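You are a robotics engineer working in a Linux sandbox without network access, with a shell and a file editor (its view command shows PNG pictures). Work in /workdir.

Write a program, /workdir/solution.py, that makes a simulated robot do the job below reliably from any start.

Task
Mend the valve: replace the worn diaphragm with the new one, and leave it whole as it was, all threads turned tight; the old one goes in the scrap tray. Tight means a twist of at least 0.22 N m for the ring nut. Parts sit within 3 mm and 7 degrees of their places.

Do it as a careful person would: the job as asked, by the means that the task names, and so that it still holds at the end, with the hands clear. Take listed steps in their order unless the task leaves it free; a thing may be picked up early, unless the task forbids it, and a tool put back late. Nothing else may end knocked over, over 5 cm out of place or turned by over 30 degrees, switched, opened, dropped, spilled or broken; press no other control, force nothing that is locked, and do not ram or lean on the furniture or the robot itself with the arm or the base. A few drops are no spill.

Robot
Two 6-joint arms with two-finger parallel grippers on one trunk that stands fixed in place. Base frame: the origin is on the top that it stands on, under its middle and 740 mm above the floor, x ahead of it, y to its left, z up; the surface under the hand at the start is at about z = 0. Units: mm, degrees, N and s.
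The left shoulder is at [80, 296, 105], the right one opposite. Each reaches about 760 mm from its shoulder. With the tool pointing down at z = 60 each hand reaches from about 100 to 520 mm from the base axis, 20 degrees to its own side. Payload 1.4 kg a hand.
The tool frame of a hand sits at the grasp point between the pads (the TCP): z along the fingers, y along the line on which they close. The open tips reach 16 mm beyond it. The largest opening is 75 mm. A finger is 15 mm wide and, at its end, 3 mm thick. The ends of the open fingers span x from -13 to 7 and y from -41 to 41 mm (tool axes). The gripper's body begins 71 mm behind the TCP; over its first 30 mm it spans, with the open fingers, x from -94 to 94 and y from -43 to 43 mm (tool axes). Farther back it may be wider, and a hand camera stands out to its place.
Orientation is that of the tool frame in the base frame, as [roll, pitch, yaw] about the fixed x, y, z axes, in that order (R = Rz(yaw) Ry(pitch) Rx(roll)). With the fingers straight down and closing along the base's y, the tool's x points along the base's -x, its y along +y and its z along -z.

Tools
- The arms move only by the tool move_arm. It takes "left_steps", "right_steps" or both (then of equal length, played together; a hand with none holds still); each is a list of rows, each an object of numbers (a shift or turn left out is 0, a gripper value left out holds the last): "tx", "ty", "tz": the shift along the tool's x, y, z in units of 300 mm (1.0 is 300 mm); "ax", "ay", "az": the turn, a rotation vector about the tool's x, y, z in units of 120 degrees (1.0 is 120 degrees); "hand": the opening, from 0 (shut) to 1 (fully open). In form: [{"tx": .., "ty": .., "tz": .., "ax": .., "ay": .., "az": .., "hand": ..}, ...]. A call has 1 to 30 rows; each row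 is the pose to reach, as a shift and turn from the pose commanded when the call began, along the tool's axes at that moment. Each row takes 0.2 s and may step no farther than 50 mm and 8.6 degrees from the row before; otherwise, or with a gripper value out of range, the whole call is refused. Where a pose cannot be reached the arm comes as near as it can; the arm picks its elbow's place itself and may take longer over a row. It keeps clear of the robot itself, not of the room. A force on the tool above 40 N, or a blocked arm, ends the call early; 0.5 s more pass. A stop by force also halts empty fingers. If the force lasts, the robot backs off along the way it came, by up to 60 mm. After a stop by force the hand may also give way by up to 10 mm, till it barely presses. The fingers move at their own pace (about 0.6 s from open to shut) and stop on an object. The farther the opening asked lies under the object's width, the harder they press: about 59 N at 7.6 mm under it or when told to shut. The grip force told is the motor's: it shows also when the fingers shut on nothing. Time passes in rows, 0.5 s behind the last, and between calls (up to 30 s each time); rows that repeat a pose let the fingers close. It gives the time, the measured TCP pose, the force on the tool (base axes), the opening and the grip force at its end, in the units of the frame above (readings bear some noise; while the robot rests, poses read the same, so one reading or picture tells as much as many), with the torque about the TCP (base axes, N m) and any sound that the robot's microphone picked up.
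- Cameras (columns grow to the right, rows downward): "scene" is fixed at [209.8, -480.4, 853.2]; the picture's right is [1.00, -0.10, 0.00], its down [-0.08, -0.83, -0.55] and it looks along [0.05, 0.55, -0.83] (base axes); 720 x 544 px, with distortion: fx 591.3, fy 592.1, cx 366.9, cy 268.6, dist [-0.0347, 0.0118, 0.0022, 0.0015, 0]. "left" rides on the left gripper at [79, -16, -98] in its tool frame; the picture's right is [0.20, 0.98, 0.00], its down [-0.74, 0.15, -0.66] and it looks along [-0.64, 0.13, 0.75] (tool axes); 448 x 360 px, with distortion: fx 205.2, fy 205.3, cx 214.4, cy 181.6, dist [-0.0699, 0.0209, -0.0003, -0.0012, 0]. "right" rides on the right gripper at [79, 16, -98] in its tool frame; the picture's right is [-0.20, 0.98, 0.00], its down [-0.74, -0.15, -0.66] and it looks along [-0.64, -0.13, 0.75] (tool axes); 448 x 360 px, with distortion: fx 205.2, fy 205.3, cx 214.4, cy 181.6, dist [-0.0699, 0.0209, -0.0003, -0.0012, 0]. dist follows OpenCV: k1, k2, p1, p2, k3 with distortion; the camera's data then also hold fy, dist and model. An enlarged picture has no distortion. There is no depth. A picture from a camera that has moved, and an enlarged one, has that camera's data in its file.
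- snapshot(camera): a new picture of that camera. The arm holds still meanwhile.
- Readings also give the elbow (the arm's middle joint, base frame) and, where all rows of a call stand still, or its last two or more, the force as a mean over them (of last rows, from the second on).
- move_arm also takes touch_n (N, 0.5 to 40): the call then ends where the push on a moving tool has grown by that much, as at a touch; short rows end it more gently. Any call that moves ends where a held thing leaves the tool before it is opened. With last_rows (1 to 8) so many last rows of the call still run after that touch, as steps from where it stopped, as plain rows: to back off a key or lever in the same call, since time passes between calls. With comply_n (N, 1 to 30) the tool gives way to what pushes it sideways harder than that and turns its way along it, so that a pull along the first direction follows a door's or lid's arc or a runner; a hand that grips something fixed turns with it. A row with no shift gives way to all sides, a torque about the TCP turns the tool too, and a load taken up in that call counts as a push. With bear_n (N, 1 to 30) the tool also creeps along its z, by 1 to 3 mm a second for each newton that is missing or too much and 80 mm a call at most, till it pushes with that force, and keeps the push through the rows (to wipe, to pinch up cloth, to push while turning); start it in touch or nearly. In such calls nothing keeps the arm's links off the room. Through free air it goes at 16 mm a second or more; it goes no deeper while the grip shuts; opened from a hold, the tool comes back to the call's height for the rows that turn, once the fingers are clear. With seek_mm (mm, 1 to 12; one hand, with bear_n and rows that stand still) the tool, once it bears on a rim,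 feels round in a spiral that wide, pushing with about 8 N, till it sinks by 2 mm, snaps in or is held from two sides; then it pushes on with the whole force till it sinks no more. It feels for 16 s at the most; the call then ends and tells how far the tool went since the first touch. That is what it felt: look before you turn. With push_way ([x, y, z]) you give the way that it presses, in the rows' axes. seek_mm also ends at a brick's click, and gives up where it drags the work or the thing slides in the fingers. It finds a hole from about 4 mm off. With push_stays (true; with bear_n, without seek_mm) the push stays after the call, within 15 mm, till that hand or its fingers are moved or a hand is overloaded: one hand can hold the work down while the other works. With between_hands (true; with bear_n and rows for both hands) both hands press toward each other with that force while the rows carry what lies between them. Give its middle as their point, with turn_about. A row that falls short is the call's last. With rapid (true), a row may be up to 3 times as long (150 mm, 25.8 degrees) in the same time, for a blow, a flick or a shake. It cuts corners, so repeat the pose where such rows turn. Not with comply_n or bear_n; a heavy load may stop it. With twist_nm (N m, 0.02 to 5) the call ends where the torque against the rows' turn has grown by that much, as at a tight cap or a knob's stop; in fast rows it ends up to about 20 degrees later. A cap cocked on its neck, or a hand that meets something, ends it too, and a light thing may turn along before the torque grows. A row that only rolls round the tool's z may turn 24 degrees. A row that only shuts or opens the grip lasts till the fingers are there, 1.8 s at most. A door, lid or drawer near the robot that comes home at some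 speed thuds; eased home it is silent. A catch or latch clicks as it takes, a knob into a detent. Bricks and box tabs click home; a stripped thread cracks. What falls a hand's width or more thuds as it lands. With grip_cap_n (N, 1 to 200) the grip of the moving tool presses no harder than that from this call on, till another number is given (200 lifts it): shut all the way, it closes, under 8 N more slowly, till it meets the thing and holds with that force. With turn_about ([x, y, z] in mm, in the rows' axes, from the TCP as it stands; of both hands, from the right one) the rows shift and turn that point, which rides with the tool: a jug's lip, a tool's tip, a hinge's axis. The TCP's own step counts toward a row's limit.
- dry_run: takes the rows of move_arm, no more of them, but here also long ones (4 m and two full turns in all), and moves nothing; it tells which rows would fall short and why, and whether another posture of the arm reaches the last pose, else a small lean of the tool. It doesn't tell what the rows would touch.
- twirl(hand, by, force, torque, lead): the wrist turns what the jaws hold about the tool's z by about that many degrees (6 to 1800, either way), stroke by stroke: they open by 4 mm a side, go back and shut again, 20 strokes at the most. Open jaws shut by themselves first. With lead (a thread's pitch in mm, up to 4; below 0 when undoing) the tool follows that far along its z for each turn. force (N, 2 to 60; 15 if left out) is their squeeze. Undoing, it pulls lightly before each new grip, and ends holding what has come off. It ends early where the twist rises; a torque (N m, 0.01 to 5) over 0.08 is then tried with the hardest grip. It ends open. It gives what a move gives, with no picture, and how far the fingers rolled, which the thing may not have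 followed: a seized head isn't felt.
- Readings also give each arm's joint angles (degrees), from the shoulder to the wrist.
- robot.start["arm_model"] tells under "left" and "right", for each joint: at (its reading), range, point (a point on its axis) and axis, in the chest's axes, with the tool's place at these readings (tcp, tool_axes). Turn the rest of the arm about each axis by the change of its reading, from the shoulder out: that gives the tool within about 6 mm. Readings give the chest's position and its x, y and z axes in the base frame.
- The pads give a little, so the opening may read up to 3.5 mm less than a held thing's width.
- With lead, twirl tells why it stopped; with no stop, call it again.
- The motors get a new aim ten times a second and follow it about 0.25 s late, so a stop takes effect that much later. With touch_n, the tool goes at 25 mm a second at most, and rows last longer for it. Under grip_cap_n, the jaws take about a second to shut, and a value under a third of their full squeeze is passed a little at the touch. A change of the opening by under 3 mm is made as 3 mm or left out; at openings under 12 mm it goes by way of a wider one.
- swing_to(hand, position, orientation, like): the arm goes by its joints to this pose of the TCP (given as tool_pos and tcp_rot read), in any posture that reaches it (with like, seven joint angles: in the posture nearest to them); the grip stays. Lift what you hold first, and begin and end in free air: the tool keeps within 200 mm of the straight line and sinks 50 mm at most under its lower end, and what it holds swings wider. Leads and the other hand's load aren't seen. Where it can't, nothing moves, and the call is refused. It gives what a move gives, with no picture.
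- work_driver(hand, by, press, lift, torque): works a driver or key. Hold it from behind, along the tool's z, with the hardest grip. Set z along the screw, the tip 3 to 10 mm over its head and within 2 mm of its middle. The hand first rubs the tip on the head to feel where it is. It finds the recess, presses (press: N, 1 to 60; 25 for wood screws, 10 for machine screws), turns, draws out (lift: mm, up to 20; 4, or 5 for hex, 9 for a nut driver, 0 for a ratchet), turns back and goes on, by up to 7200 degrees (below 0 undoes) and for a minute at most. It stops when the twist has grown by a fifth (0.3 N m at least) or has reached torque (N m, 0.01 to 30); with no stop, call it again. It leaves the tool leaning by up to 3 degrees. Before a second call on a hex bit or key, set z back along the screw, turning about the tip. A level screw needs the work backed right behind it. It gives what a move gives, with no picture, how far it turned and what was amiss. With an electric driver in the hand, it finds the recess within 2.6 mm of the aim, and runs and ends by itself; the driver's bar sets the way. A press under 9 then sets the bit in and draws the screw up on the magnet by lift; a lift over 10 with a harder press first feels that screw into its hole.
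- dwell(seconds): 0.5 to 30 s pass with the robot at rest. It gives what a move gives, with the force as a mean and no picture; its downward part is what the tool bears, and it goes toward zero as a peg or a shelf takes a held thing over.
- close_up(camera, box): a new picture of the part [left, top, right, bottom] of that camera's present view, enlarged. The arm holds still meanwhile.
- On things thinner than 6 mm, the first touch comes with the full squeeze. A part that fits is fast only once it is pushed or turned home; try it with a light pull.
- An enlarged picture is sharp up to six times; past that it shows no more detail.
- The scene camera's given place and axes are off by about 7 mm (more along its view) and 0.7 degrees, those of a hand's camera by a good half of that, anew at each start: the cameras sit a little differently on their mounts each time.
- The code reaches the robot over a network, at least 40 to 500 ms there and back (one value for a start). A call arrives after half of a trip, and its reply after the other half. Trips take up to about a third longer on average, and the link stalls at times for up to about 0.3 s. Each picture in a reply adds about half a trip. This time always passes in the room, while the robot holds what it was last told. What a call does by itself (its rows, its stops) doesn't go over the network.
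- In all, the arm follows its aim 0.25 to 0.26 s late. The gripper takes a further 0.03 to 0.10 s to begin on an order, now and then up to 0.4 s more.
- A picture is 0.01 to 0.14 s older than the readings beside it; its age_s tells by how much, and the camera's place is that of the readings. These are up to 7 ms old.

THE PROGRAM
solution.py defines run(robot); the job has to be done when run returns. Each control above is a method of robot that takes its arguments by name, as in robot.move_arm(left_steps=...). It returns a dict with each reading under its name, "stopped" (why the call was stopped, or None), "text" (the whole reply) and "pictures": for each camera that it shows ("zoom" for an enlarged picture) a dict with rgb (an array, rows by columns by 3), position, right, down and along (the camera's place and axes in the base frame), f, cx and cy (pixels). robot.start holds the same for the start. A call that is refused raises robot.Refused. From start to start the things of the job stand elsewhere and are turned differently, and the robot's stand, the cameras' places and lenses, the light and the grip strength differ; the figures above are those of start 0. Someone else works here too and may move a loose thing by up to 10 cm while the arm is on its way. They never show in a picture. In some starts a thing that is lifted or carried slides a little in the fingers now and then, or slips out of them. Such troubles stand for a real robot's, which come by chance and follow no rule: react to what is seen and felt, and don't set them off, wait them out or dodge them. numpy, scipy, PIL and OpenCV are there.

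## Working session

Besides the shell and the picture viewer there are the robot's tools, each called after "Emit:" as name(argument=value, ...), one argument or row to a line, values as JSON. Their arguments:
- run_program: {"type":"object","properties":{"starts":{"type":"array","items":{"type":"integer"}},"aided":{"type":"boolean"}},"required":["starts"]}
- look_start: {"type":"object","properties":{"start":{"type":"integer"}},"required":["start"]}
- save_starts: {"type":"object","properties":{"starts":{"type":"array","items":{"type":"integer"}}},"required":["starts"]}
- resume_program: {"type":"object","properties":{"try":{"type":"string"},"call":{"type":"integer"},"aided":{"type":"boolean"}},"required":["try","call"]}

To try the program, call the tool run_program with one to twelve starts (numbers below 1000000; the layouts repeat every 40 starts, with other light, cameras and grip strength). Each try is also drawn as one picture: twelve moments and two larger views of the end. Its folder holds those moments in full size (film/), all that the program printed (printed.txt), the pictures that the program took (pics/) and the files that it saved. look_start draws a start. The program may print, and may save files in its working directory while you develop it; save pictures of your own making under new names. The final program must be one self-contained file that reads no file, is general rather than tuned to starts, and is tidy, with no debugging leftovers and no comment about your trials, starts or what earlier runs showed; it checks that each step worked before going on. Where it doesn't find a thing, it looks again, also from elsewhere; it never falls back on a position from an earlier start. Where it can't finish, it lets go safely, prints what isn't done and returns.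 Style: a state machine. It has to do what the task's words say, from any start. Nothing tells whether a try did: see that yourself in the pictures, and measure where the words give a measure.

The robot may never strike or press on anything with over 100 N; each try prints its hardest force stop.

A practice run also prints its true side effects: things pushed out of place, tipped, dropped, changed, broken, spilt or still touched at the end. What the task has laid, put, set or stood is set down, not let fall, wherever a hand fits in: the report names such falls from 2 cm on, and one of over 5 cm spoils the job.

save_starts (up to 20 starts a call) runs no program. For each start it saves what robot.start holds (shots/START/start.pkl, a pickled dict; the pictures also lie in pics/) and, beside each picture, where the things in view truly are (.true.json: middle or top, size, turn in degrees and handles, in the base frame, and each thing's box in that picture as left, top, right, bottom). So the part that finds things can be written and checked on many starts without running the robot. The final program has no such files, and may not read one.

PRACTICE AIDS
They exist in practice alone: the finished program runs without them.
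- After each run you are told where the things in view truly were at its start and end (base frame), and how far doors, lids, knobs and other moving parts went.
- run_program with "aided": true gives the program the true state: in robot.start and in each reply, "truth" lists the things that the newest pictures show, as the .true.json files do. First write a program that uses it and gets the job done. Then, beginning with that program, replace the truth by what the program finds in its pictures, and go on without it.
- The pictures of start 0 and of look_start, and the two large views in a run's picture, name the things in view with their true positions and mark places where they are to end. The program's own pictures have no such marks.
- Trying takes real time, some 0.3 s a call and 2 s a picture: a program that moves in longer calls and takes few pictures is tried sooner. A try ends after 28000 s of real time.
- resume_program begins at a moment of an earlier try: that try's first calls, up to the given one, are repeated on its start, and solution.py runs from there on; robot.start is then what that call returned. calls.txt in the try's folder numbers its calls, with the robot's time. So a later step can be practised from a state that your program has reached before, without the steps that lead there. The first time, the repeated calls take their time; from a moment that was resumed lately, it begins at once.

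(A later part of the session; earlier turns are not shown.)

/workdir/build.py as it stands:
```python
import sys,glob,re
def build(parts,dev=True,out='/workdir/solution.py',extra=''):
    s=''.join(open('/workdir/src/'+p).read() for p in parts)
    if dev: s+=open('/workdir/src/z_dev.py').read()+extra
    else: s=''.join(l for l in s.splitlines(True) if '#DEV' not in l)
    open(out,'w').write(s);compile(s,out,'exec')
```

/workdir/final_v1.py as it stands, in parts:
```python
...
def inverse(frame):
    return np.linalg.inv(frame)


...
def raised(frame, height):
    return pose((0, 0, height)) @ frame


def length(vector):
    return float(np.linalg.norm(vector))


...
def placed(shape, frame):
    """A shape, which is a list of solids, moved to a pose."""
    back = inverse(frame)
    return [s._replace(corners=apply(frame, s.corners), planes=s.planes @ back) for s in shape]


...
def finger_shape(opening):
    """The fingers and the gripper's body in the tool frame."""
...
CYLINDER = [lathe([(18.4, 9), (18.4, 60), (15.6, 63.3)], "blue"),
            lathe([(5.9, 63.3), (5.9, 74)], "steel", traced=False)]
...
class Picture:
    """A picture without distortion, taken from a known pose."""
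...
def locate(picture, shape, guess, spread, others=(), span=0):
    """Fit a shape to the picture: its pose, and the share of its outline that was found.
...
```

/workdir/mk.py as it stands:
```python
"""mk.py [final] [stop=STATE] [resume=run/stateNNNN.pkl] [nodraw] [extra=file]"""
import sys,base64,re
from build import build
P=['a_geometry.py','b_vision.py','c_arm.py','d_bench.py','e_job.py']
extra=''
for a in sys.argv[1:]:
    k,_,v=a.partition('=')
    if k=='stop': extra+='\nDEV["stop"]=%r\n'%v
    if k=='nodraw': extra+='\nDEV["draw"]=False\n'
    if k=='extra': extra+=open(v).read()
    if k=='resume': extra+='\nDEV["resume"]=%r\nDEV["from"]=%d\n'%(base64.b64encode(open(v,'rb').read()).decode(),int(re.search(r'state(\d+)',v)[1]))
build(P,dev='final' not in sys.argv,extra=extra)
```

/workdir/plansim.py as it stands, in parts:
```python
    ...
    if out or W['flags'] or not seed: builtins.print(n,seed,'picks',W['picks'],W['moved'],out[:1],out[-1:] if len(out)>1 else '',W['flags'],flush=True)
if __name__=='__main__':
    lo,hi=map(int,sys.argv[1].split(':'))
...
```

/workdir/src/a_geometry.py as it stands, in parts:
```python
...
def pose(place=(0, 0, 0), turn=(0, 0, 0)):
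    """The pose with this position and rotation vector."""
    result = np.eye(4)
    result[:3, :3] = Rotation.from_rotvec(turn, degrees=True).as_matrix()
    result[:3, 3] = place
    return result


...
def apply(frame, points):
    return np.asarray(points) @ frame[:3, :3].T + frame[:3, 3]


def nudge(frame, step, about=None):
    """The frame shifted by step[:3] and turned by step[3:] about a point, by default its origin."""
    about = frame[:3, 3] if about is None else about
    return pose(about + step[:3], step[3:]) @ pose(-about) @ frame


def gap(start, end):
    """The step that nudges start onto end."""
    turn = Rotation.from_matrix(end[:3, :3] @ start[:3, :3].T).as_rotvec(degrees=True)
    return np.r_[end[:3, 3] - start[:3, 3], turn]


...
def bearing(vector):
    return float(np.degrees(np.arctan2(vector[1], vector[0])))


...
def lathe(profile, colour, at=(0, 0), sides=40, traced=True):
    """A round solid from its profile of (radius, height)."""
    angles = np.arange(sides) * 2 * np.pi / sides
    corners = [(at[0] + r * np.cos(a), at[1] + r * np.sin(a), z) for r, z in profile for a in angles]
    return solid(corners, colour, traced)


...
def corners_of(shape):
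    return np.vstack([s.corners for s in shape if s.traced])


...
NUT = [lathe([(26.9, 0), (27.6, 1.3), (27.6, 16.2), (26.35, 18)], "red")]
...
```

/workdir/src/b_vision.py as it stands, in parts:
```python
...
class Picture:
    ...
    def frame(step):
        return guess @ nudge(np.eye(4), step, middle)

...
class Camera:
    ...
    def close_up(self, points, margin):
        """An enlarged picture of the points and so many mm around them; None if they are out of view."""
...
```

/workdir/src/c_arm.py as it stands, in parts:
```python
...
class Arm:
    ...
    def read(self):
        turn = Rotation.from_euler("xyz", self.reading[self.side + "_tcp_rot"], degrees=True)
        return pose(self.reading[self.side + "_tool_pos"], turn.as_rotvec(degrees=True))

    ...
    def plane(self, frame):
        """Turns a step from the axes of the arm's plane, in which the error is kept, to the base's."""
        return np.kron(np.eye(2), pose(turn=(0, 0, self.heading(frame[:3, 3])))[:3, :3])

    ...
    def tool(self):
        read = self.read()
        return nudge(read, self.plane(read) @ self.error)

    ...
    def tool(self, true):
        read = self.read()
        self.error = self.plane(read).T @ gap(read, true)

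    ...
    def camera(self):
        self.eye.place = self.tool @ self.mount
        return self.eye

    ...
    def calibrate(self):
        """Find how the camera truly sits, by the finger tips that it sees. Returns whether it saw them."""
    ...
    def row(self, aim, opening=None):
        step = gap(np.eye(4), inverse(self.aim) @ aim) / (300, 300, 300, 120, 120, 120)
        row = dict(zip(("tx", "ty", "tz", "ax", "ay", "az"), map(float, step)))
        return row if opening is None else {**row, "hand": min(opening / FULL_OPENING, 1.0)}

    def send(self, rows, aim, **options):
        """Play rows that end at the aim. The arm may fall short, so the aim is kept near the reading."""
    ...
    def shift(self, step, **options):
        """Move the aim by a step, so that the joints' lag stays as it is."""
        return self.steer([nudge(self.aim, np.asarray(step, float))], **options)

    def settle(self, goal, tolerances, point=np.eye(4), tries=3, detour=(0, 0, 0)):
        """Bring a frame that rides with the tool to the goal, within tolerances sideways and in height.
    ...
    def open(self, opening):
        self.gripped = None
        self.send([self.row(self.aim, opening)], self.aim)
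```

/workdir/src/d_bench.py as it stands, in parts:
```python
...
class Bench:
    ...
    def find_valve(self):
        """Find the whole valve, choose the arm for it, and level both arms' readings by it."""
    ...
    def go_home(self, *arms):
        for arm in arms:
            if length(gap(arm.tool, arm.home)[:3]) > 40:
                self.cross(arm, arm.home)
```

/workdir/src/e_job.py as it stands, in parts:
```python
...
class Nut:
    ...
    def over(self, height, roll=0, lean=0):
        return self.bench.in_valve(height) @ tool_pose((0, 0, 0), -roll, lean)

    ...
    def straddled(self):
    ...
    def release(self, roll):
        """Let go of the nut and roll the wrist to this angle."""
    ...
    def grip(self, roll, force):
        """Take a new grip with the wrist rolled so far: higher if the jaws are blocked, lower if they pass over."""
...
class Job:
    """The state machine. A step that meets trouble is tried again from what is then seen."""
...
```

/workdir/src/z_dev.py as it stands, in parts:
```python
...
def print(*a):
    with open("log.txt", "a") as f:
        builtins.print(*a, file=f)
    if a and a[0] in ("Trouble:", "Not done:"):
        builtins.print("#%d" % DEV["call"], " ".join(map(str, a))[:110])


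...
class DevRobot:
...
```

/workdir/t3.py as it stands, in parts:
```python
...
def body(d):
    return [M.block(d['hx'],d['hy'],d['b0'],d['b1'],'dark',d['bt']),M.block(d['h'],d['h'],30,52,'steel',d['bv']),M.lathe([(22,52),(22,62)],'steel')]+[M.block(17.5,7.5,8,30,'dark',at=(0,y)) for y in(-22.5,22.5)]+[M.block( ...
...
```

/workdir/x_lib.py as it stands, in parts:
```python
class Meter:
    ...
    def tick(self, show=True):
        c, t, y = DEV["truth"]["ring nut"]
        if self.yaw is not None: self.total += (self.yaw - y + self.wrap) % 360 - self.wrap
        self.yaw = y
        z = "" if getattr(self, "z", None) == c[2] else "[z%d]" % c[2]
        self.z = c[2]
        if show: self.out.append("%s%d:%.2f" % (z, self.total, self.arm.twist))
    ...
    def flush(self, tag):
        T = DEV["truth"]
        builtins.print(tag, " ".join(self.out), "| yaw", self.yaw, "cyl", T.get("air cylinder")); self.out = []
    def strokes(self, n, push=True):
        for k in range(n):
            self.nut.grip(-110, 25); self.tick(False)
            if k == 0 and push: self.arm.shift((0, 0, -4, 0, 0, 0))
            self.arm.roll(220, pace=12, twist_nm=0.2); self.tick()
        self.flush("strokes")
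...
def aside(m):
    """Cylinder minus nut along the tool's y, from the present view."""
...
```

Emit:
resume_program(
  try="033_start289",
  call=250,
  aided=true,
)

```text
start 289: the program ran to its end; ended at 629 s after 140 calls; force stops 0; side effects: none; picture: runs/070_start289/film.png
truly, at the start (base frame, mm): new diaphragm middle [285.0, -277.0, 13.0], turned 99.0 degrees; air cylinder middle [210.0, -100.0, 107.0], turned -90.0 degrees; ring nut middle [210.0, -100.0, 72.0], turned -90.0 degrees; scrap tray top [270.0, -430.0, 4.0], turned -90.0 degrees; scrap tray middle [270.0, -430.0, 16.0], turned -90.0 degrees; leaflet middle [509.0, -42.0, 133.0], turned -72.0 degrees
truly, at the end (base frame, mm): air cylinder middle [210.0, -99.0, 107.0], turned -90.0 degrees; ring nut middle [210.0, -100.0, 73.0], turned 133.0 degrees; worn diaphragm middle [272.0, -432.0, 17.0], turned -175.0 degrees; scrap tray top [270.0, -430.0, 4.0], turned -90.0 degrees; leaflet middle [509.0, -42.0, 133.0], turned -72.0 degrees; scrap tray middle [270.0, -430.0, 16.0], turned -90.0 degrees
strokes [z77]219:0.15 [z76]437:0.06 653:0.10 [z75]872:0.13 [z74]1090:0.14 [z73]1307:0.12 | yaw 133.0 cyl ([210.0, -100.0, 107.0], 0, 0)
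0.5 8: -0.9 1.7 r6.5 | 8: -1.0 0.7 r7.9 | -8: 0.2 -2.7 r-6.0 | -8: 0.4 0.5 r-8.3 | 3: -0.1 0.2 r1.7 | -3: -0.0 -0.4 r-1.7
1 8: -0.3 1.5 r6.5 | 8: -0.6 0.8 r8.0 | -8: 0.4 -2.7 r-6.5 | -8: 0.1 -0.3 r-7.9 | 3: -0.0 1.3 r1.7 | -3: -0.1 -0.4 r-1.8
2 8: -0.2 1.8 r6.3 | 8: -1.3 0.3 r8.0 | -8: 0.6 -2.5 r-6.3 | -8: 0.3 -0.0 r-7.9 | 3: -0.1 0.1 r1.9 | -3: 0.1 -0.2 r-2.1
4 8: -0.3 2.4 r6.5 | 8: -1.1 0.3 r8.2 | -8: 0.2 -3.0 r-6.6 | -8: 0.4 -0.2 r-8.1 | 3: -0.2 1.1 r2.1 | -3: 0.3 -1.3 r-2.2
[0.46 0.06]
ecc roll -45 x -1.7 tilt [ 0.1 -0.4]: e -0.66 h 0.69 
   rolled -20.3 e -0.67 h 0.79 dy -1.4 -0.0 0.1 -> e -0.63 h 0.63 
   rolled -20.1 e -0.61 h -0.50 dy -0.1 -0.4 -0.0 -> e 0.08 h 0.06 
   rolled 2.6 e 0.07 h -1.42 dy 1.6 -0.9 0.1 -> e 0.32 h -0.49 
   rolled 10.7 e 0.09 h -3.63 dy 3.3 -2.8 0.0 -> e 0.27 h -0.47
ecc roll 45 x -4.8 tilt [-0.1  0.2]: e -0.30 h 1.33 
   rolled -15.5 e -0.39 h -0.81 dy 0.6 0.1 0.1 -> e 0.74 h -0.96 
   rolled 7.8 e 0.77 h -4.80 dy 3.7 -3.6 0.3 -> e 0.81 h -0.72 
   rolled 9.7 e 0.76 h -2.58 dy 1.9 -1.5 0.1 -> e 0.64 h -0.78 
   rolled 7.6 e 0.31 h -1.32 dy 0.7 -0.7 0.1 -> e 0.92 h -0.64
[-0.47  0.9 ]
```

```bash
cd /workdir && cat > x_b.py <<'EOF'

def experiment(job):
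    m = Meter(job); arm = m.arm; nut = m.nut; b = m.bench
    with nut.straddled():
        m.strokes(6); m.nutz = 63.8
        for roll in (0, 90, -45, 45):
            for k in range(2):
                nut.grip(roll, 40)
                y = arm.tool[:3, 1]; p0 = arm.read()[:3, 3]
                if k:
                    lag = gap(arm.read(), arm.aim)[:3] @ y
                    arm.shift(np.r_[-y * lag, 0, 0, 0])
                arm.open(66); p1 = arm.read()[:3, 3]
                h0 = aside(m)[2]
                arm.shift((0, 0, 15, 0, 0, 0), pace=3); p2 = arm.read()[:3, 3]
                e, _, h, _, _ = aside(m)
                arm.grip(6); arm.open(66)
                e1, _, h1, _, _ = aside(m)
                builtins.print("roll %d unload %d: open %.1f h %.2f rise %.1f dy %.1f h %.2f e %.2f -> h %.2f e %.2f" % (roll, k, (p1 - p0) @ y, h0, (p2 - p1)[2], (p2 - p1) @ y, h, e, h1, e1))
                arm.shift((0, 0, -15, 0, 0, 0), pace=3)
        arm.shift((0, 0, 15, 0, 0, 0), pace=3)
        for roll in (0, 90):
            nut.release(roll)
            y = arm.tool[:3, 1]; p0 = arm.read()[:3, 3]
            for way in (1, -1):
                out = []
                for k in range(28):
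                    arm.send([arm.row(nudge(arm.aim, np.r_[y * 0.25 * way, 0, 0, 0]))], nudge(arm.aim, np.r_[y * 0.25 * way, 0, 0, 0]))
                    out.append("%.1f" % ((arm.read()[:3, 3] - p0) @ y))
                builtins.print("creep roll", roll, way, " ".join(out), "F %.1f" % (np.array(arm.reading[arm.side + "_ft_force"]) @ y))
EOF
cat x_lib.py x_b.py > /tmp/x.py; python3 mk.py nodraw resume=runs/033_start289/state0250.pkl extra=/tmp/x.py
```

```text
(no output)
```

Emit:
resume_program(
  try="033_start289",
  call=250,
  aided=true,
)

```text
start 289: the program ran to its end; ended at 718 s after 259 calls; force stops 0; side effects: none; picture: runs/071_start289/film.png
truly, at the start (base frame, mm): new diaphragm middle [285.0, -277.0, 13.0], turned 99.0 degrees; air cylinder middle [210.0, -100.0, 107.0], turned -90.0 degrees; ring nut middle [210.0, -100.0, 72.0], turned -90.0 degrees; scrap tray top [270.0, -430.0, 4.0], turned -90.0 degrees; scrap tray middle [270.0, -430.0, 16.0], turned -90.0 degrees; leaflet middle [509.0, -42.0, 133.0], turned -72.0 degrees
truly, at the end (base frame, mm): air cylinder middle [210.0, -100.0, 107.0], turned -92.0 degrees; ring nut middle [210.0, -100.0, 73.0], turned 132.0 degrees; worn diaphragm middle [272.0, -432.0, 17.0], turned -175.0 degrees; scrap tray top [270.0, -430.0, 4.0], turned -90.0 degrees; leaflet middle [509.0, -42.0, 133.0], turned -72.0 degrees; scrap tray middle [270.0, -430.0, 16.0], turned -90.0 degrees
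strokes [z77]218:0.14 [z76]436:0.15 654:0.11 [z75]872:0.12 [z74]1090:0.11 [z73]1306:0.11 | yaw 134.0 cyl ([210.0, -100.0, 107.0], 0, 0)
roll 0 unload 0: open 0.1 h -0.11 rise 14.3 dy -0.4 h -0.54 e 0.03 -> h -0.52 e 0.58
roll 0 unload 1: open 0.3 h -0.03 rise 8.8 dy 0.2 h -0.14 e 0.55 -> h -0.06 e 0.54
roll 90 unload 0: open 0.0 h -0.06 rise 14.5 dy 0.7 h -0.71 e -0.07 -> h -0.80 e 0.22
roll 90 unload 1: open -0.0 h -0.08 rise 9.3 dy -1.1 h 0.74 e 0.72 -> h 0.07 e -0.51
roll -45 unload 0: open -0.2 h 0.13 rise 10.6 dy 1.9 h -1.81 e 0.39 -> h -0.97 e 1.19
roll -45 unload 1: open 0.2 h -0.05 rise 8.9 dy 0.5 h 0.01 e 1.20 -> h 0.08 e 0.26
roll 45 unload 0: open -0.0 h 0.05 rise 12.5 dy -0.1 h 0.01 e 0.52 -> h -0.14 e 0.33
roll 45 unload 1: open 0.8 h -0.29 rise 9.4 dy -1.1 h 0.14 e 0.45 -> h 0.15 e -0.02
creep roll 0 1 0.1 0.1 0.2 0.2 0.7 0.7 0.7 1.3 1.3 1.3 1.4 2.0 2.0 2.0 2.2 2.7 2.7 2.7 2.7 3.0 3.1 3.2 3.2 3.5 3.9 3.9 4.0 4.2 F -0.9
creep roll 0 -1 4.3 4.4 4.4 4.4 4.4 4.4 4.4 4.4 4.2 4.2 4.0 3.9 4.0 3.3 3.6 3.6 3.6 3.2 3.0 3.0 3.0 2.9 3.0 3.0 2.4 2.5 2.5 1.9 F 0.9
creep roll 90 1 0.1 0.1 -0.0 -0.0 0.4 0.2 0.2 0.2 0.1 0.2 0.2 0.3 0.2 0.2 0.3 0.3 0.3 0.2 0.3 0.4 0.4 0.5 0.5 0.5 0.5 0.9 0.9 0.8 F -2.9
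creep roll 90 -1 0.8 0.9 0.9 0.9 0.9 1.0 1.1 1.1 1.1 1.1 1.1 1.1 1.1 1.2 1.1 1.0 1.0 0.9 0.9 0.9 0.9 0.7 0.7 0.7 -0.3 -0.4 -0.4 -0.5 F 2.4
```

```bash
cd /workdir && cat >> x_lib.py <<'EOF'

def creep_to(arm, h, tol=0.08):
    """Move across the arm's plane until the jaws' middle has shifted by h."""
    y = arm.tool[:3, 1]; across = arm.plane(arm.tool)[:3, 1]
    way = across * np.sign(across @ y)
    start = arm.read()[:3, 3]
    for k in range(30):
        left = h - (arm.read()[:3, 3] - start) @ y
        if abs(left) < tol: break
        arm.shift(np.r_[way * (0.3 * np.sign(left) + 0.6 * left), 0, 0, 0])
    return k, left

def axis(m, roll, n=4, tol=0.13, force=6, opening=56):
    b, arm, nut = m.bench, m.arm, m.nut
    nut.release(roll)
    arm.settle(nut.over(m.nutz + 38, roll), (1.5, 2))
    out = ["  roll %d" % roll]
    for k in range(n + 1):
        e, _, h, _, _ = aside(m)
        out.append("e %.2f h %.2f" % (e, h))
        if abs(e) < tol or k == n: break
        c, left = creep_to(arm, h)
        p = arm.read()[:3, 3]
        arm.grip(force); w = arm.opening; arm.open(opening)
        out.append("[%d %.1f dy %.1f w%.0f]" % (c, left, (arm.read()[:3, 3] - p) @ arm.tool[:3, 1], w))
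    builtins.print(" ".join(out))
    return k

def centre(m):
    for i, roll in enumerate((-45, 45) * 3):
        if axis(m, roll) == 0 and i: break

def disturb(m, rng):
    arm, nut = m.arm, m.nut
    roll = rng.uniform(-80, 80)
    nut.release(roll); arm.settle(nut.over(m.nutz + 38, roll) @ pose((0, rng.choice((-3, 3)), 0)), (1, 2)); arm.grip(10); arm.open(72)

def feel_seat(m):
    arm, nut = m.arm, m.nut
    nut.grip(0, 32); out = []
    for a in (-4, -3, 4, 3):
        arm.roll(a); m.tick(False); out.append("%d:%.2f" % (m.total, arm.twist))
    arm.open(72)
    builtins.print("  feel", " ".join(out))
EOF
cat > x_b.py <<'EOF'

def experiment(job):
    m = Meter(job); arm = m.arm; nut = m.nut; b = m.bench
    rng = np.random.default_rng(1)
    with nut.straddled():
        m.strokes(6); m.nutz = 63.3
        nut.grip(-110, 32); arm.roll(1430 - m.total, pace=12); m.tick(); m.flush("down")
        feel_seat(m)
        for trial in range(5):
            centre(m)
            feel_seat(m)
            disturb(m, rng)
EOF
cat x_lib.py x_b.py > /tmp/x.py; python3 mk.py nodraw resume=runs/033_start289/state0250.pkl extra=/tmp/x.py
```

```text
(no output)
```

Emit:
resume_program(
  try="033_start289",
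  call=250,
  aided=true,
)

```text
start 289: the program ran to its end; ended at 1067 s after 540 calls; force stops 0; side effects: none; picture: runs/072_start289/film.png
truly, at the start (base frame, mm): new diaphragm middle [285.0, -277.0, 13.0], turned 99.0 degrees; air cylinder middle [210.0, -100.0, 107.0], turned -90.0 degrees; ring nut middle [210.0, -100.0, 72.0], turned -90.0 degrees; scrap tray top [270.0, -430.0, 4.0], turned -90.0 degrees; scrap tray middle [270.0, -430.0, 16.0], turned -90.0 degrees; leaflet middle [509.0, -42.0, 133.0], turned -72.0 degrees
truly, at the end (base frame, mm): air cylinder middle [210.0, -101.0, 107.0], turned -94.0 degrees; ring nut middle [210.0, -100.0, 72.0], turned 23.0 degrees; worn diaphragm middle [272.0, -432.0, 17.0], turned -175.0 degrees; scrap tray top [270.0, -430.0, 4.0], turned -90.0 degrees; leaflet middle [509.0, -42.0, 133.0], turned -72.0 degrees; scrap tray middle [270.0, -430.0, 16.0], turned -90.0 degrees
strokes [z77]219:0.12 [z76]437:0.10 654:0.13 [z75]872:0.11 [z74]1090:0.07 [z73]1307:0.10 | yaw 133.0 cyl ([210.0, -100.0, 107.0], 0, 0)
down [z72]1428:0.14 | yaw 12.0 cyl ([210.0, -100.0, 107.0], 0, 0)
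  feel 1425:-0.12 1422:-0.12 1423:0.15 1426:0.11
  roll -45 e -0.32 h 0.63 [3 0.1 dy -0.0 w36] e 0.03 h 0.45
  roll 45 e 0.05 h 1.70
  feel 1424:-0.12 1420:-0.11 1422:0.12 1424:0.14
  roll -45 e 0.71 h -2.46 [5 0.1 dy -0.2 w36] e 0.14 h 0.37 [2 0.0 dy -0.6 w36] e -0.31 h 0.95 [4 0.1 dy 0.0 w36] e -0.18 h 0.70 [5 -0.1 dy -0.0 w36] e 0.46 h 0.09
  roll 45 e 0.90 h -0.77 [5 -0.0 dy 0.5 w36] e -0.17 h 0.22 [2 0.1 dy -0.1 w36] e -0.31 h 0.37 [4 -0.0 dy -0.1 w36] e 0.25 h -0.10 [1 -0.0 dy -0.5 w36] e -0.30 h 0.45
  roll -45 e 0.80 h 0.32 [8 -0.0 dy 0.2 w36] e 1.06 h -0.58 [6 -0.1 dy -0.8 w36] e 0.25 h 0.30 [3 0.0 dy -0.2 w36] e 0.26 h 0.29 [1 0.0 dy 0.0 w36] e 0.27 h 0.30
  roll 45 e -0.41 h 0.86 [7 0.1 dy 0.3 w36] e -0.72 h 0.82 [3 0.1 dy 0.6 w36] e 0.61 h -0.53 [6 0.0 dy 0.0 w36] e 0.62 h -0.54 [4 -0.0 dy -0.1 w36] e 0.66 h -0.55
  roll -45 e 0.28 h -0.11 [7 -0.1 dy 0.5 w36] e 1.02 h -0.84 [5 -0.1 dy -0.2 w36] e 0.88 h -0.41 [7 -0.0 dy -0.0 w36] e -0.01 h 0.46
  roll 45 e 0.35 h 1.31 [3 0.0 dy -0.2 w36] e -0.75 h 0.73 [13 0.0 dy -0.1 w36] e 0.05 h -0.16
  feel 1421:-0.14 1419:-0.22 1419:0.17 1421:0.13
  roll -45 e 1.04 h 0.53 [4 -0.1 dy -0.7 w36] e -0.34 h 0.94 [3 0.0 dy 0.3 w36] e -0.24 h 0.58 [8 0.0 dy -0.1 w36] e 0.83 h -0.34 [2 0.0 dy 0.0 w36] e 1.01 h -0.37
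  roll 45 e 0.02 h 0.79
  feel 1419:-0.09 1416:-0.11 1417:0.09 1420:0.14
  roll -45 e 0.77 h -0.24 [3 0.0 dy 0.2 w36] e 0.59 h -0.29 [1 -0.0 dy -0.2 w36] e 0.57 h -0.27 [4 -0.0 dy 0.0 w36] e 0.55 h -0.16 [3 -0.0 dy -0.1 w36] e 0.38 h -0.05
  roll 45 e -0.74 h 0.75 [2 0.0 dy 0.2 w36] e 0.19 h -0.12 [7 0.1 dy -0.1 w36] e 0.17 h -0.12 [9 -0.0 dy 0.0 w36] e 0.13 h -0.03 [0 -0.0 dy 0.0 w36] e 0.09 h 0.02
  roll -45 e 0.59 h 0.70 [8 -0.0 dy 0.0 w36] e 0.70 h -0.40 [2 -0.1 dy -0.1 w36] e 0.66 h -0.37 [2 0.0 dy -0.1 w36] e 0.46 h -0.20 [11 -0.1 dy 0.0 w36] e -0.35 h 0.55
  roll 45 e -0.02 h -1.39
  feel 1418:-0.09 1416:-0.11 1417:0.11 1419:0.04
  roll -45 e -0.63 h -0.35 [10 0.1 dy -0.9 w36] e -0.56 h 0.81 [8 0.0 dy 0.0 w36] e -0.01 h 0.23
  roll 45 e -0.32 h -1.24 [8 -0.0 dy -0.3 w36] e -0.38 h 0.50 [5 0.0 dy 0.1 w36] e -0.31 h 0.42 [3 0.1 dy 0.0 w36] e -0.24 h 0.35 [2 -0.0 dy 0.0 w36] e 0.12 h -0.05
  roll -45 e 0.02 h 0.44
  feel 1417:-0.17 1414:-0.13 1415:0.02 1418:0.22
```

```bash
cd /workdir && ls runs/072_start289/pics | grep -v json | head -12; python3 - <<'EOF'
import glob,cv2,numpy as np
fs=sorted(glob.glob('runs/072_start289/pics/*zoom*.png'))
print(len(fs))
ims=[cv2.imread(f) for f in fs[3:7]]
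print([i.shape for i in ims])
H=max(i.shape[0] for i in ims);W=max(i.shape[1] for i in ims)
ims=[np.pad(i,((0,H-i.shape[0]),(0,W-i.shape[1]),(0,0))) for i in ims]
cv2.imwrite('/tmp/v.png',np.vstack([np.hstack(ims[:2]),np.hstack(ims[2:])]))
EOF
```

```text
291_zoom.png
293_zoom.png
295_zoom.png
298_zoom.png
353_zoom.png
359_zoom.png
365_zoom.png
384_zoom.png
393_zoom.png
398_zoom.png
405_zoom.png
413_zoom.png
65
[(358, 448, 3), (358, 448, 3), (358, 448, 3), (358, 448, 3)]
```

View /tmp/v.png

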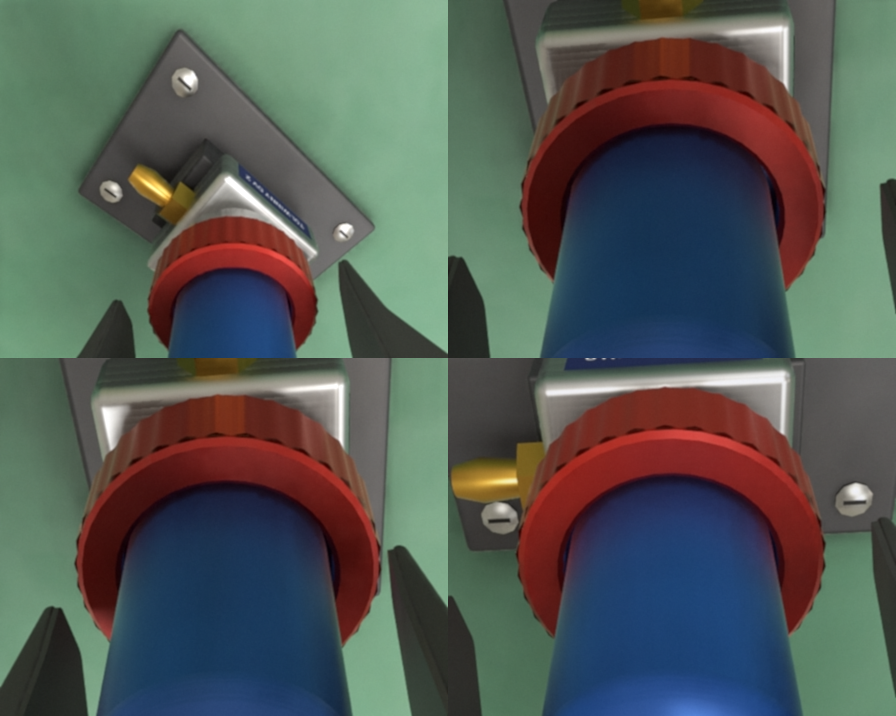

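```bash
cd /workdir && cat >> x_lib.py <<'EOF'

VIEWS = []
def view(m, tag):
    b, arm = m.bench, m.arm
    gn = pose((*b.body.frame[:2, 3], 63.3), (0, 0, bearing(arm.tool[:3, 1]) - 90))
    pic = arm.camera.close_up(np.vstack([apply(gn, corners_of(NUT)), apply(gn, [(0, 0, 40)])]), 6)
    VIEWS.append(dict(tag=tag, png=cv2.imencode(".png", pic.raw)[1].tobytes(), K=pic.matrix, place=pic.place, grey=pic.grey, tool=arm.tool, opening=arm.opening, gn=gn, body=b.body.frame, wrist=arm.wrist))
    pickle.dump(VIEWS, open("views.pkl", "wb"))

def views(m, tag, rolls=(-90, -45, 0, 45, 90)):
    for roll in rolls:
        m.nut.release(roll); m.arm.settle(m.nut.over(101, roll), (1.5, 2)); view(m, tag)
EOF
cat > x_b.py <<'EOF'

def experiment(job):
    m = Meter(job); arm = m.arm; nut = m.nut; b = m.bench
    rng = np.random.default_rng(1)
    with nut.straddled():
        m.strokes(6); m.nutz = 63.3
        nut.grip(-110, 32); arm.roll(1436 - m.total, pace=12); m.tick(); m.flush("down")
        for trial in range(5):
            views(m, trial)
            disturb(m, rng)
EOF
cat x_lib.py x_b.py > /tmp/x.py; python3 mk.py nodraw resume=runs/033_start289/state0250.pkl extra=/tmp/x.py
```

```text
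(no output)
```

Emit:
resume_program(
  try="033_start289",
  call=250,
  aided=true,
)

```text
start 289: the program ran to its end; ended at 594 s after 146 calls; force stops 0; side effects: none; picture: runs/073_start289/film.png
truly, at the start (base frame, mm): new diaphragm middle [285.0, -277.0, 13.0], turned 99.0 degrees; air cylinder middle [210.0, -100.0, 107.0], turned -90.0 degrees; ring nut middle [210.0, -100.0, 72.0], turned -90.0 degrees; scrap tray top [270.0, -430.0, 4.0], turned -90.0 degrees; scrap tray middle [270.0, -430.0, 16.0], turned -90.0 degrees; leaflet middle [509.0, -42.0, 133.0], turned -72.0 degrees
truly, at the end (base frame, mm): air cylinder middle [210.0, -101.0, 107.0], turned -92.0 degrees; ring nut middle [210.0, -100.0, 72.0], turned 6.0 degrees; worn diaphragm middle [272.0, -432.0, 17.0], turned -175.0 degrees; scrap tray top [270.0, -430.0, 4.0], turned -90.0 degrees; leaflet middle [509.0, -42.0, 133.0], turned -72.0 degrees; scrap tray middle [270.0, -430.0, 16.0], turned -90.0 degrees
strokes [z77]219:0.09 [z76]437:0.15 654:0.11 [z75]873:0.14 [z74]1090:0.13 [z73]1307:0.12 | yaw 133.0 cyl ([210.0, -100.0, 107.0], 0, 0)
down [z72]1434:0.13 | yaw 6.0 cyl ([210.0, -100.0, 107.0], 0, 0)
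```

```bash
cd /workdir && cat > x_b.py <<'EOF'

def run(robot):
    job = Job(DevRobot(robot))
    job.survey = None
    bench = job.bench
    bench.go_home(*bench.arms)
    for arm in bench.arms: arm.calibrate()
    bench.find_valve()
    m = Meter(job)
    with m.nut.straddled():
        views(m, "untouched")
EOF
cat x_lib.py x_b.py > /tmp/x.py; python3 mk.py nodraw extra=/tmp/x.py
```

```text
(no output)
```

Emit:
run_program(
  starts=[400,401,402,403,404,405,406,407],
  aided=true,
)

```text
start 400: the program ran to its end; ended at 69 s after 43 calls; force stops 0; side effects: none; picture: runs/074_start400/film.png
truly, at the start (base frame, mm): new diaphragm middle [318.0, 217.0, 13.0], turned -49.0 degrees; air cylinder middle [310.0, 100.0, 107.0], turned -90.0 degrees; ring nut middle [310.0, 100.0, 72.0], turned -90.0 degrees; scrap tray top [370.0, -230.0, 4.0], turned -90.0 degrees; scrap tray middle [370.0, -230.0, 16.0], turned -90.0 degrees; leaflet middle [528.0, 212.0, 133.0], turned -71.0 degrees
truly, at the end (base frame, mm): new diaphragm middle [318.0, 217.0, 13.0], turned -49.0 degrees; air cylinder middle [310.0, 100.0, 107.0], turned -90.0 degrees; ring nut middle [310.0, 100.0, 72.0], turned -90.0 degrees; scrap tray top [370.0, -230.0, 4.0], turned -90.0 degrees; leaflet middle [528.0, 212.0, 133.0], turned -71.0 degrees; scrap tray middle [370.0, -230.0, 16.0], turned -90.0 degrees

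start 401: the program ran to its end; ended at 79 s after 44 calls; force stops 0; side effects: none; picture: runs/074_start401/film.png
truly, at the start (base frame, mm): new diaphragm middle [240.0, -72.0, 13.0], turned -49.0 degrees; air cylinder middle [310.0, 100.0, 107.0], turned -90.0 degrees; ring nut middle [310.0, 100.0, 72.0], turned -90.0 degrees; scrap tray top [309.0, -184.0, 4.0], turned -15.0 degrees; scrap tray middle [309.0, -184.0, 16.0], turned -15.0 degrees; leaflet middle [638.0, -16.0, 133.0], turned -103.0 degrees
truly, at the end (base frame, mm): new diaphragm middle [240.0, -72.0, 13.0], turned -49.0 degrees; air cylinder middle [310.0, 100.0, 107.0], turned -90.0 degrees; ring nut middle [310.0, 100.0, 72.0], turned -90.0 degrees; scrap tray top [309.0, -184.0, 4.0], turned -15.0 degrees; scrap tray middle [309.0, -184.0, 16.0], turned -15.0 degrees; leaflet middle [638.0, -16.0, 133.0], turned -103.0 degrees

start 402: the program ran to its end; ended at 55 s after 41 calls; force stops 0; side effects: none; picture: runs/074_start402/film.png
truly, at the start (base frame, mm): new diaphragm middle [424.0, -264.0, 13.0], turned 122.0 degrees; air cylinder middle [310.0, -150.0, 107.0], turned -90.0 degrees; ring nut middle [310.0, -150.0, 72.0], turned -90.0 degrees; scrap tray top [370.0, -480.0, 4.0], turned -90.0 degrees; scrap tray middle [370.0, -480.0, 16.0], turned -90.0 degrees; leaflet middle [617.0, -185.0, 133.0], turned -86.0 degrees
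truly, at the end (base frame, mm): new diaphragm middle [424.0, -264.0, 13.0], turned 122.0 degrees; air cylinder middle [310.0, -150.0, 107.0], turned -90.0 degrees; ring nut middle [310.0, -150.0, 72.0], turned -90.0 degrees; scrap tray top [370.0, -480.0, 4.0], turned -90.0 degrees; leaflet middle [617.0, -185.0, 133.0], turned -86.0 degrees; scrap tray middle [370.0, -480.0, 16.0], turned -90.0 degrees

start 403: the program ran to its end; ended at 68 s after 45 calls; force stops 0; side effects: none; picture: runs/074_start403/film.png
truly, at the start (base frame, mm): new diaphragm middle [217.0, -481.0, 13.0], turned -56.0 degrees; air cylinder middle [260.0, -200.0, 107.0], turned -90.0 degrees; ring nut middle [260.0, -200.0, 72.0], turned -90.0 degrees; scrap tray top [303.0, -357.0, 4.0], turned 147.0 degrees; scrap tray middle [303.0, -357.0, 16.0], turned 147.0 degrees; leaflet middle [537.0, -268.0, 133.0], turned -90.0 degrees
truly, at the end (base frame, mm): new diaphragm middle [217.0, -481.0, 13.0], turned -56.0 degrees; air cylinder middle [260.0, -200.0, 107.0], turned -90.0 degrees; ring nut middle [260.0, -200.0, 72.0], turned -90.0 degrees; scrap tray top [303.0, -357.0, 4.0], turned 147.0 degrees; scrap tray middle [303.0, -357.0, 16.0], turned 147.0 degrees; leaflet middle [537.0, -268.0, 133.0], turned -90.0 degrees

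start 404: the program ran to its end; ended at 61 s after 46 calls; force stops 0; side effects: none; picture: runs/074_start404/film.png
truly, at the start (base frame, mm): new diaphragm middle [372.0, 75.0, 13.0], turned 92.0 degrees; air cylinder middle [310.0, 200.0, 107.0], turned -90.0 degrees; ring nut middle [310.0, 200.0, 72.0], turned -90.0 degrees; scrap tray top [370.0, -130.0, 4.0], turned -90.0 degrees; scrap tray middle [370.0, -130.0, 16.0], turned -90.0 degrees; leaflet middle [568.0, 63.0, 133.0], turned -91.0 degrees
truly, at the end (base frame, mm): new diaphragm middle [372.0, 75.0, 13.0], turned 92.0 degrees; air cylinder middle [310.0, 200.0, 107.0], turned -90.0 degrees; ring nut middle [310.0, 200.0, 72.0], turned -90.0 degrees; scrap tray top [370.0, -130.0, 4.0], turned -90.0 degrees; leaflet middle [568.0, 63.0, 133.0], turned -91.0 degrees; scrap tray middle [370.0, -130.0, 16.0], turned -90.0 degrees

start 405: the program ran to its end; ended at 60 s after 46 calls; force stops 0; side effects: none; picture: runs/074_start405/film.png
truly, at the start (base frame, mm): new diaphragm middle [291.0, -360.0, 13.0], turned -79.0 degrees; air cylinder middle [310.0, -150.0, 107.0], turned -90.0 degrees; ring nut middle [310.0, -150.0, 72.0], turned -90.0 degrees; scrap tray top [370.0, -480.0, 4.0], turned -90.0 degrees; leaflet middle [519.0, -116.0, 133.0], turned -84.0 degrees; scrap tray middle [370.0, -480.0, 16.0], turned -90.0 degrees
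truly, at the end (base frame, mm): new diaphragm middle [291.0, -360.0, 13.0], turned -79.0 degrees; air cylinder middle [310.0, -150.0, 107.0], turned -90.0 degrees; ring nut middle [310.0, -150.0, 72.0], turned -90.0 degrees; scrap tray top [370.0, -480.0, 4.0], turned -90.0 degrees; leaflet middle [519.0, -116.0, 133.0], turned -84.0 degrees; scrap tray middle [370.0, -480.0, 16.0], turned -90.0 degrees

start 406: the program ran to its end; ended at 104 s after 53 calls; force stops 0; side effects: none; picture: runs/074_start406/film.png
truly, at the start (base frame, mm): new diaphragm middle [173.0, -31.0, 13.0], turned -64.0 degrees; air cylinder middle [160.0, -150.0, 107.0], turned -90.0 degrees; ring nut middle [160.0, -150.0, 72.0], turned -90.0 degrees; scrap tray top [220.0, -480.0, 4.0], turned -90.0 degrees; leaflet middle [448.0, -116.0, 133.0], turned -102.0 degrees; scrap tray middle [220.0, -480.0, 16.0], turned -90.0 degrees
truly, at the end (base frame, mm): new diaphragm middle [173.0, -31.0, 13.0], turned -64.0 degrees; air cylinder middle [160.0, -150.0, 107.0], turned -90.0 degrees; ring nut middle [160.0, -150.0, 72.0], turned -90.0 degrees; scrap tray top [220.0, -480.0, 4.0], turned -90.0 degrees; leaflet middle [448.0, -116.0, 133.0], turned -102.0 degrees; scrap tray middle [220.0, -480.0, 16.0], turned -90.0 degrees

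start 407: the program ran to its end; ended at 61 s after 43 calls; force stops 0; side effects: none; picture: runs/074_start407/film.png
truly, at the start (base frame, mm): new diaphragm middle [97.0, 130.0, 13.0], turned 10.0 degrees; air cylinder middle [310.0, 200.0, 107.0], turned -90.0 degrees; ring nut middle [310.0, 200.0, 72.0], turned -90.0 degrees; scrap tray top [370.0, -130.0, 4.0], turned -90.0 degrees; scrap tray middle [370.0, -130.0, 16.0], turned -90.0 degrees; leaflet middle [610.0, 89.0, 133.0], turned -95.0 degrees
truly, at the end (base frame, mm): new diaphragm middle [97.0, 130.0, 13.0], turned 10.0 degrees; air cylinder middle [310.0, 200.0, 107.0], turned -90.0 degrees; ring nut middle [310.0, 200.0, 72.0], turned -90.0 degrees; scrap tray top [370.0, -130.0, 4.0], turned -90.0 degrees; leaflet middle [610.0, 89.0, 133.0], turned -95.0 degrees; scrap tray middle [370.0, -130.0, 16.0], turned -90.0 degrees
```

```bash
cd /workdir && cat > off.py <<'EOF'
import sys,glob,pickle,importlib.util,numpy as np,cv2
spec=importlib.util.spec_from_file_location('S','final_v1.py');S=importlib.util.module_from_spec(spec);spec.loader.exec_module(S)
from types import SimpleNamespace as NS
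globals().update({k:v for k,v in vars(S).items() if not k.startswith('__')})
np.set_printoptions(suppress=True,precision=2,linewidth=200)
def load(f):
    for v in pickle.load(open(f,'rb')):
        K=v['K'];rgb=cv2.imdecode(np.frombuffer(v['png'],np.uint8),1)
        v['pic']=Picture(dict(rgb=rgb,f=K[0,0],fy=K[1,1],cx=K[0,2],cy=K[1,2]),v['place'],v['grey']);v['rgb']=rgb
        yield v
def m0(v):
    pic,gn=v['pic'],v['gn'];fing=placed(finger_shape(v['opening']),v['tool'])
    fn,sn=locate(pic,NUT,gn,(2,2,1,.01,.01,.01),fing+placed(CYLINDER,raised(gn,6.7)),4)
    gc=raised(fn,6.7)
    fc,sc=locate(pic,CYLINDER,gc,(.01,1,.01,.01,.01,.01),fing+placed(NUT,fn),2)
    return (inverse(fn)@fc)[1,3]
def m1(v):
    pic,gn=v['pic'],v['gn'];fing=placed(finger_shape(v['opening']),v['tool'])
    fn,sn=locate(pic,NUT,gn,(2,2,1,.01,.01,.01),fing+placed(CYLINDER,raised(gn,6.7)),4)
    gc=raised(fn,6.7)
    fc,sc=locate(pic,CYLINDER,gc,(1,1,.01,2,2,.01),fing+placed(NUT,fn),2)
    p=apply(inverse(fn)@fc,(0,0,10));c=apply(inverse(fn),pic.place[:3,3])[:2];c/=length(c)
    return p[:2]@np.array([-c[1],c[0]])*np.sign(c[0])
def report(ms,files):
  for f in files:
    V=list(load(f))
    for tag in dict.fromkeys(v['tag'] for v in V):
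        W=[v for v in V if v['tag']==tag];out=[]
        for m in ms:
            e=np.array([m(v) for v in W])
            A=[]
            for v in W:
                c=(v['place'][:2,3]-v['gn'][:2,3]);c/=length(c);A.append([-c[1],c[0]])
            A=np.array(A);x=np.linalg.lstsq(A,e,rcond=None)[0]
            out.append('%s -> %s r%.2f'%(e,x,np.std(e-A@x)))
        print(f[9:17],' | '.join(out))
FILES=['runs/073_start289/views.pkl']+sorted(glob.glob('runs/074_*/views.pkl'))
if __name__=='__main__': report([m0,m1],FILES)
EOF
python3 off.py; python3 - <<'EOF'
from off import *
V=[list(load(f))[k%5] for k,f in enumerate(FILES)]
cv2.imwrite('/tmp/v.png',np.vstack([np.hstack([cv2.resize(v['rgb'][:,:,::-1],(448,358)) for v in V[i:i+3]]) for i in (0,3,6)]))
EOF
```

```text
start289 [-0.48 -0.32 -0.15 -0.09  0.16] -> [-0.35 -0.01] r0.10 | [-0.43 -0.48 -0.19  0.1   0.45] -> [-0.47 -0.11] r0.03
start289 [-0.16  0.35  0.85  0.82  0.33] -> [ 0.36 -0.81] r0.05 | [-0.23  0.29  0.76  0.65  0.32] -> [ 0.27 -0.71] r0.04
start289 [ 0.67  0.95  0.96  0.35 -0.52] -> [ 1.03 -0.34] r0.07 | [ 0.59  0.79  0.68  0.12 -0.5 ] -> [ 0.83 -0.15] r0.03
start289 [ 1.02  0.84  0.48 -0.35 -1.17] -> [1.03 0.37] r0.11 | [ 0.79  0.5   0.05 -0.58 -0.7 ] -> [0.56 0.51] r0.05
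start289 [-0.1  -0.19 -0.55 -0.5  -0.08] -> [-0.3   0.43] r0.10 | [-0.12 -0.58 -0.59 -0.39  0.16] -> [-0.53  0.38] r0.03
start400 [ 0.12  0.28 -0.08 -0.04  0.25] -> [ 0.01 -0.05] r0.15 | [-0.01  0.04 -0.1  -0.07  0.06] -> [0.03 0.05] r0.05
start401 [-0.62 -0.05  0.06 -0.14 -0.15] -> [-0.1   0.09] r0.22 | [-0.59 -0.04  0.   -0.04  0.01] -> [-0.16  0.12] r0.18
start402 [-0.28  0.01  0.12  0.11 -0.05] -> [-0.05 -0.14] r0.08 | [-0.05  0.    0.04  0.    0.09] -> [-0.04 -0.04] r0.03
start403 [0.24 0.2  0.12 0.09 0.17] -> [ 0.09 -0.14] r0.10 | [-0.    0.02  0.05  0.    0.03] -> [ 0.   -0.03] r0.02
start404 [-0.01  0.17  0.    0.48  0.57] -> [-0.31 -0.18] r0.19 | [0.78 0.03 0.08 0.11 0.09] -> [ 0.19 -0.13] r0.26
start405 [-0.4  -0.22 -0.05 -0.42 -0.48] -> [-0.01  0.26] r0.24 | [-0.08 -0.09  0.02 -0.17 -0.02] -> [-0.03  0.07] r0.07
start406 [0.3  0.25 0.11 0.11 0.14] -> [ 0.18 -0.08] r0.11 | [ 0.04 -0.03  0.08  0.03  0.06] -> [ 0.01 -0.05] r0.04
start407 [-0.48 -0.22  0.17  0.41 -0.11] -> [-0.29 -0.12] r0.17 | [-0.1  -0.01  0.08 -0.01  0.45] -> [-0.19 -0.01] r0.14
```

View /tmp/v.png

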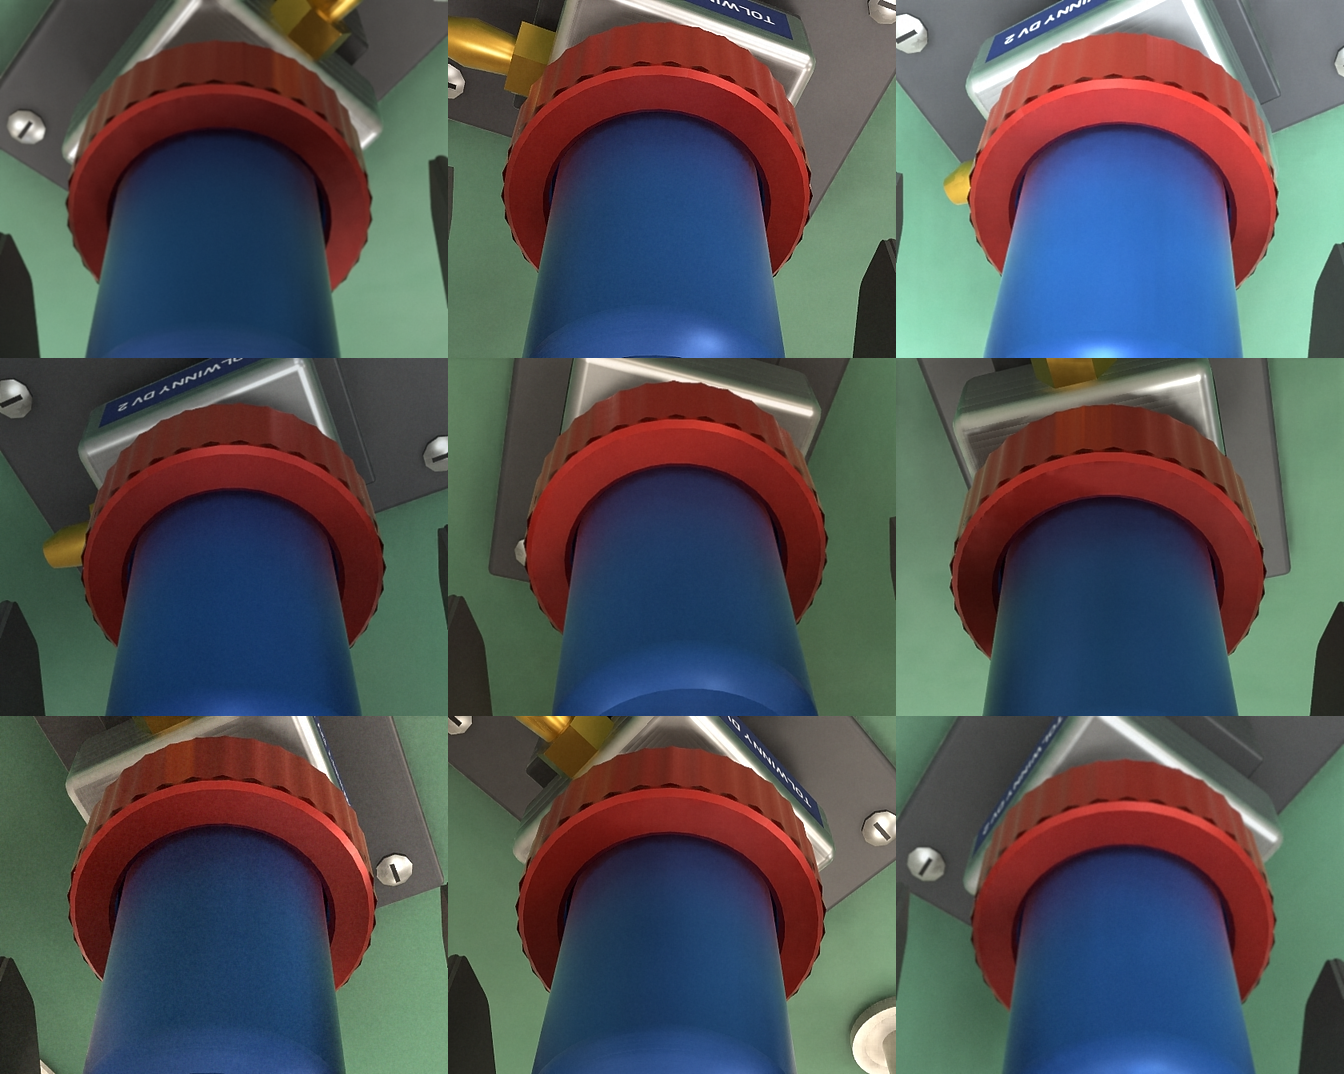

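```bash
cd /workdir && cat > off2.py <<'EOF'
from off import *
def mk(r,col='blue'):
    BORE=[lathe([(r,18),(r,18.05)],col,sides=60)]
    def m(v):
        pic,gn=v['pic'],v['gn'];fing=placed(finger_shape(v['opening']),v['tool'])
        fn,sn=locate(pic,NUT,gn,(2,2,1,1,1,.01),fing+placed(CYLINDER,raised(gn,6.7)),4)
        gc=raised(fn,6.7)
        fc,sc=locate(pic,CYLINDER,gc,(1,1,.01,2,2,.01),fing+placed(NUT,fn),2)
        fb,sb=locate(pic,BORE,fn,(1,1,.01,.01,.01,.01),fing+placed(CYLINDER,fc)+placed(NUT,raised(fn,-.01)),0)
        v['s']=(sn,sc,sb)
        p=apply(inverse(fb)@fc,(0,0,11));c=apply(inverse(fb),pic.place[:3,3])[:2];c/=length(c)
        return p[:2]@np.array([-c[1],c[0]])*np.sign(c[0])
    return m
if __name__=='__main__':
    V=list(load(FILES[1]))+list(load(FILES[3]))
    for r in (19.2,19.4,19.6,19.8,20,20.2):
        m=mk(r);o=[]
        for v in V: m(v);o.append(v['s'])
        print(r,np.mean(o,axis=0))
    report([m1,mk(19.6)],FILES)
EOF
python3 off2.py
```

```text
19.2 [0.75 0.86 0.16]
19.4 [0.75 0.86 0.17]
19.6 [0.75 0.86 0.22]
19.8 [0.75 0.86 0.38]
20 [0.75 0.86 0.46]
20.2 [0.75 0.86 0.49]
start289 [-0.43 -0.48 -0.19  0.1   0.45] -> [-0.47 -0.11] r0.03 | [-0.46 -0.48 -0.19 -0.01  0.46] -> [-0.49 -0.07] r0.07
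start289 [-0.23  0.29  0.76  0.65  0.32] -> [ 0.27 -0.71] r0.04 | [-0.23  0.32  0.74  0.61  0.31] -> [ 0.28 -0.69] r0.04
start289 [ 0.59  0.79  0.68  0.12 -0.5 ] -> [ 0.83 -0.15] r0.03 | [ 0.55  0.57  0.69  0.12 -0.51] -> [ 0.74 -0.13] r0.10
start289 [ 0.79  0.5   0.05 -0.58 -0.7 ] -> [0.56 0.51] r0.05 | [ 0.8   0.59  0.06 -0.74 -1.12] -> [0.69 0.66] r0.09
start289 [-0.12 -0.58 -0.59 -0.39  0.16] -> [-0.53  0.38] r0.03 | [-0.12 -0.62 -1.12 -0.92  0.15] -> [-0.75  0.8 ] r0.13
start400 [-0.01  0.04 -0.1  -0.07  0.06] -> [0.03 0.05] r0.05 | [-0.45 -0.06 -0.09 -0.1  -0.01] -> [-0.08  0.15] r0.14
start401 [-0.59 -0.04  0.   -0.04  0.01] -> [-0.16  0.12] r0.18 | [-0.22 -0.07 -0.03 -0.05  0.05] -> [-0.06  0.09] r0.06
start402 [-0.05  0.    0.04  0.    0.09] -> [-0.04 -0.04] r0.03 | [-0.04  0.01  0.05 -0.02  0.01] -> [-0.   -0.02] r0.02
start403 [-0.    0.02  0.05  0.    0.03] -> [ 0.   -0.03] r0.02 | [ 0.01  0.01  0.05 -0.01  0.06] -> [-0.01 -0.03] r0.03
start404 [0.78 0.03 0.08 0.11 0.09] -> [ 0.19 -0.13] r0.26 | [ 0.78  0.04  0.02 -0.23 -0.08] -> [ 0.35 -0.01] r0.20
start405 [-0.08 -0.09  0.02 -0.17 -0.02] -> [-0.03  0.07] r0.07 | [-0.03 -0.13  0.01 -0.1  -0.01] -> [-0.04  0.07] r0.05
start406 [ 0.04 -0.03  0.08  0.03  0.06] -> [ 0.01 -0.05] r0.04 | [ 0.05 -0.01  0.08  0.01 -0.01] -> [ 0.04 -0.02] r0.03
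start407 [-0.1  -0.01  0.08 -0.01  0.45] -> [-0.19 -0.01] r0.14 | [-0.11  0.   -0.05 -0.22  0.45] -> [-0.12  0.12] r0.18
```

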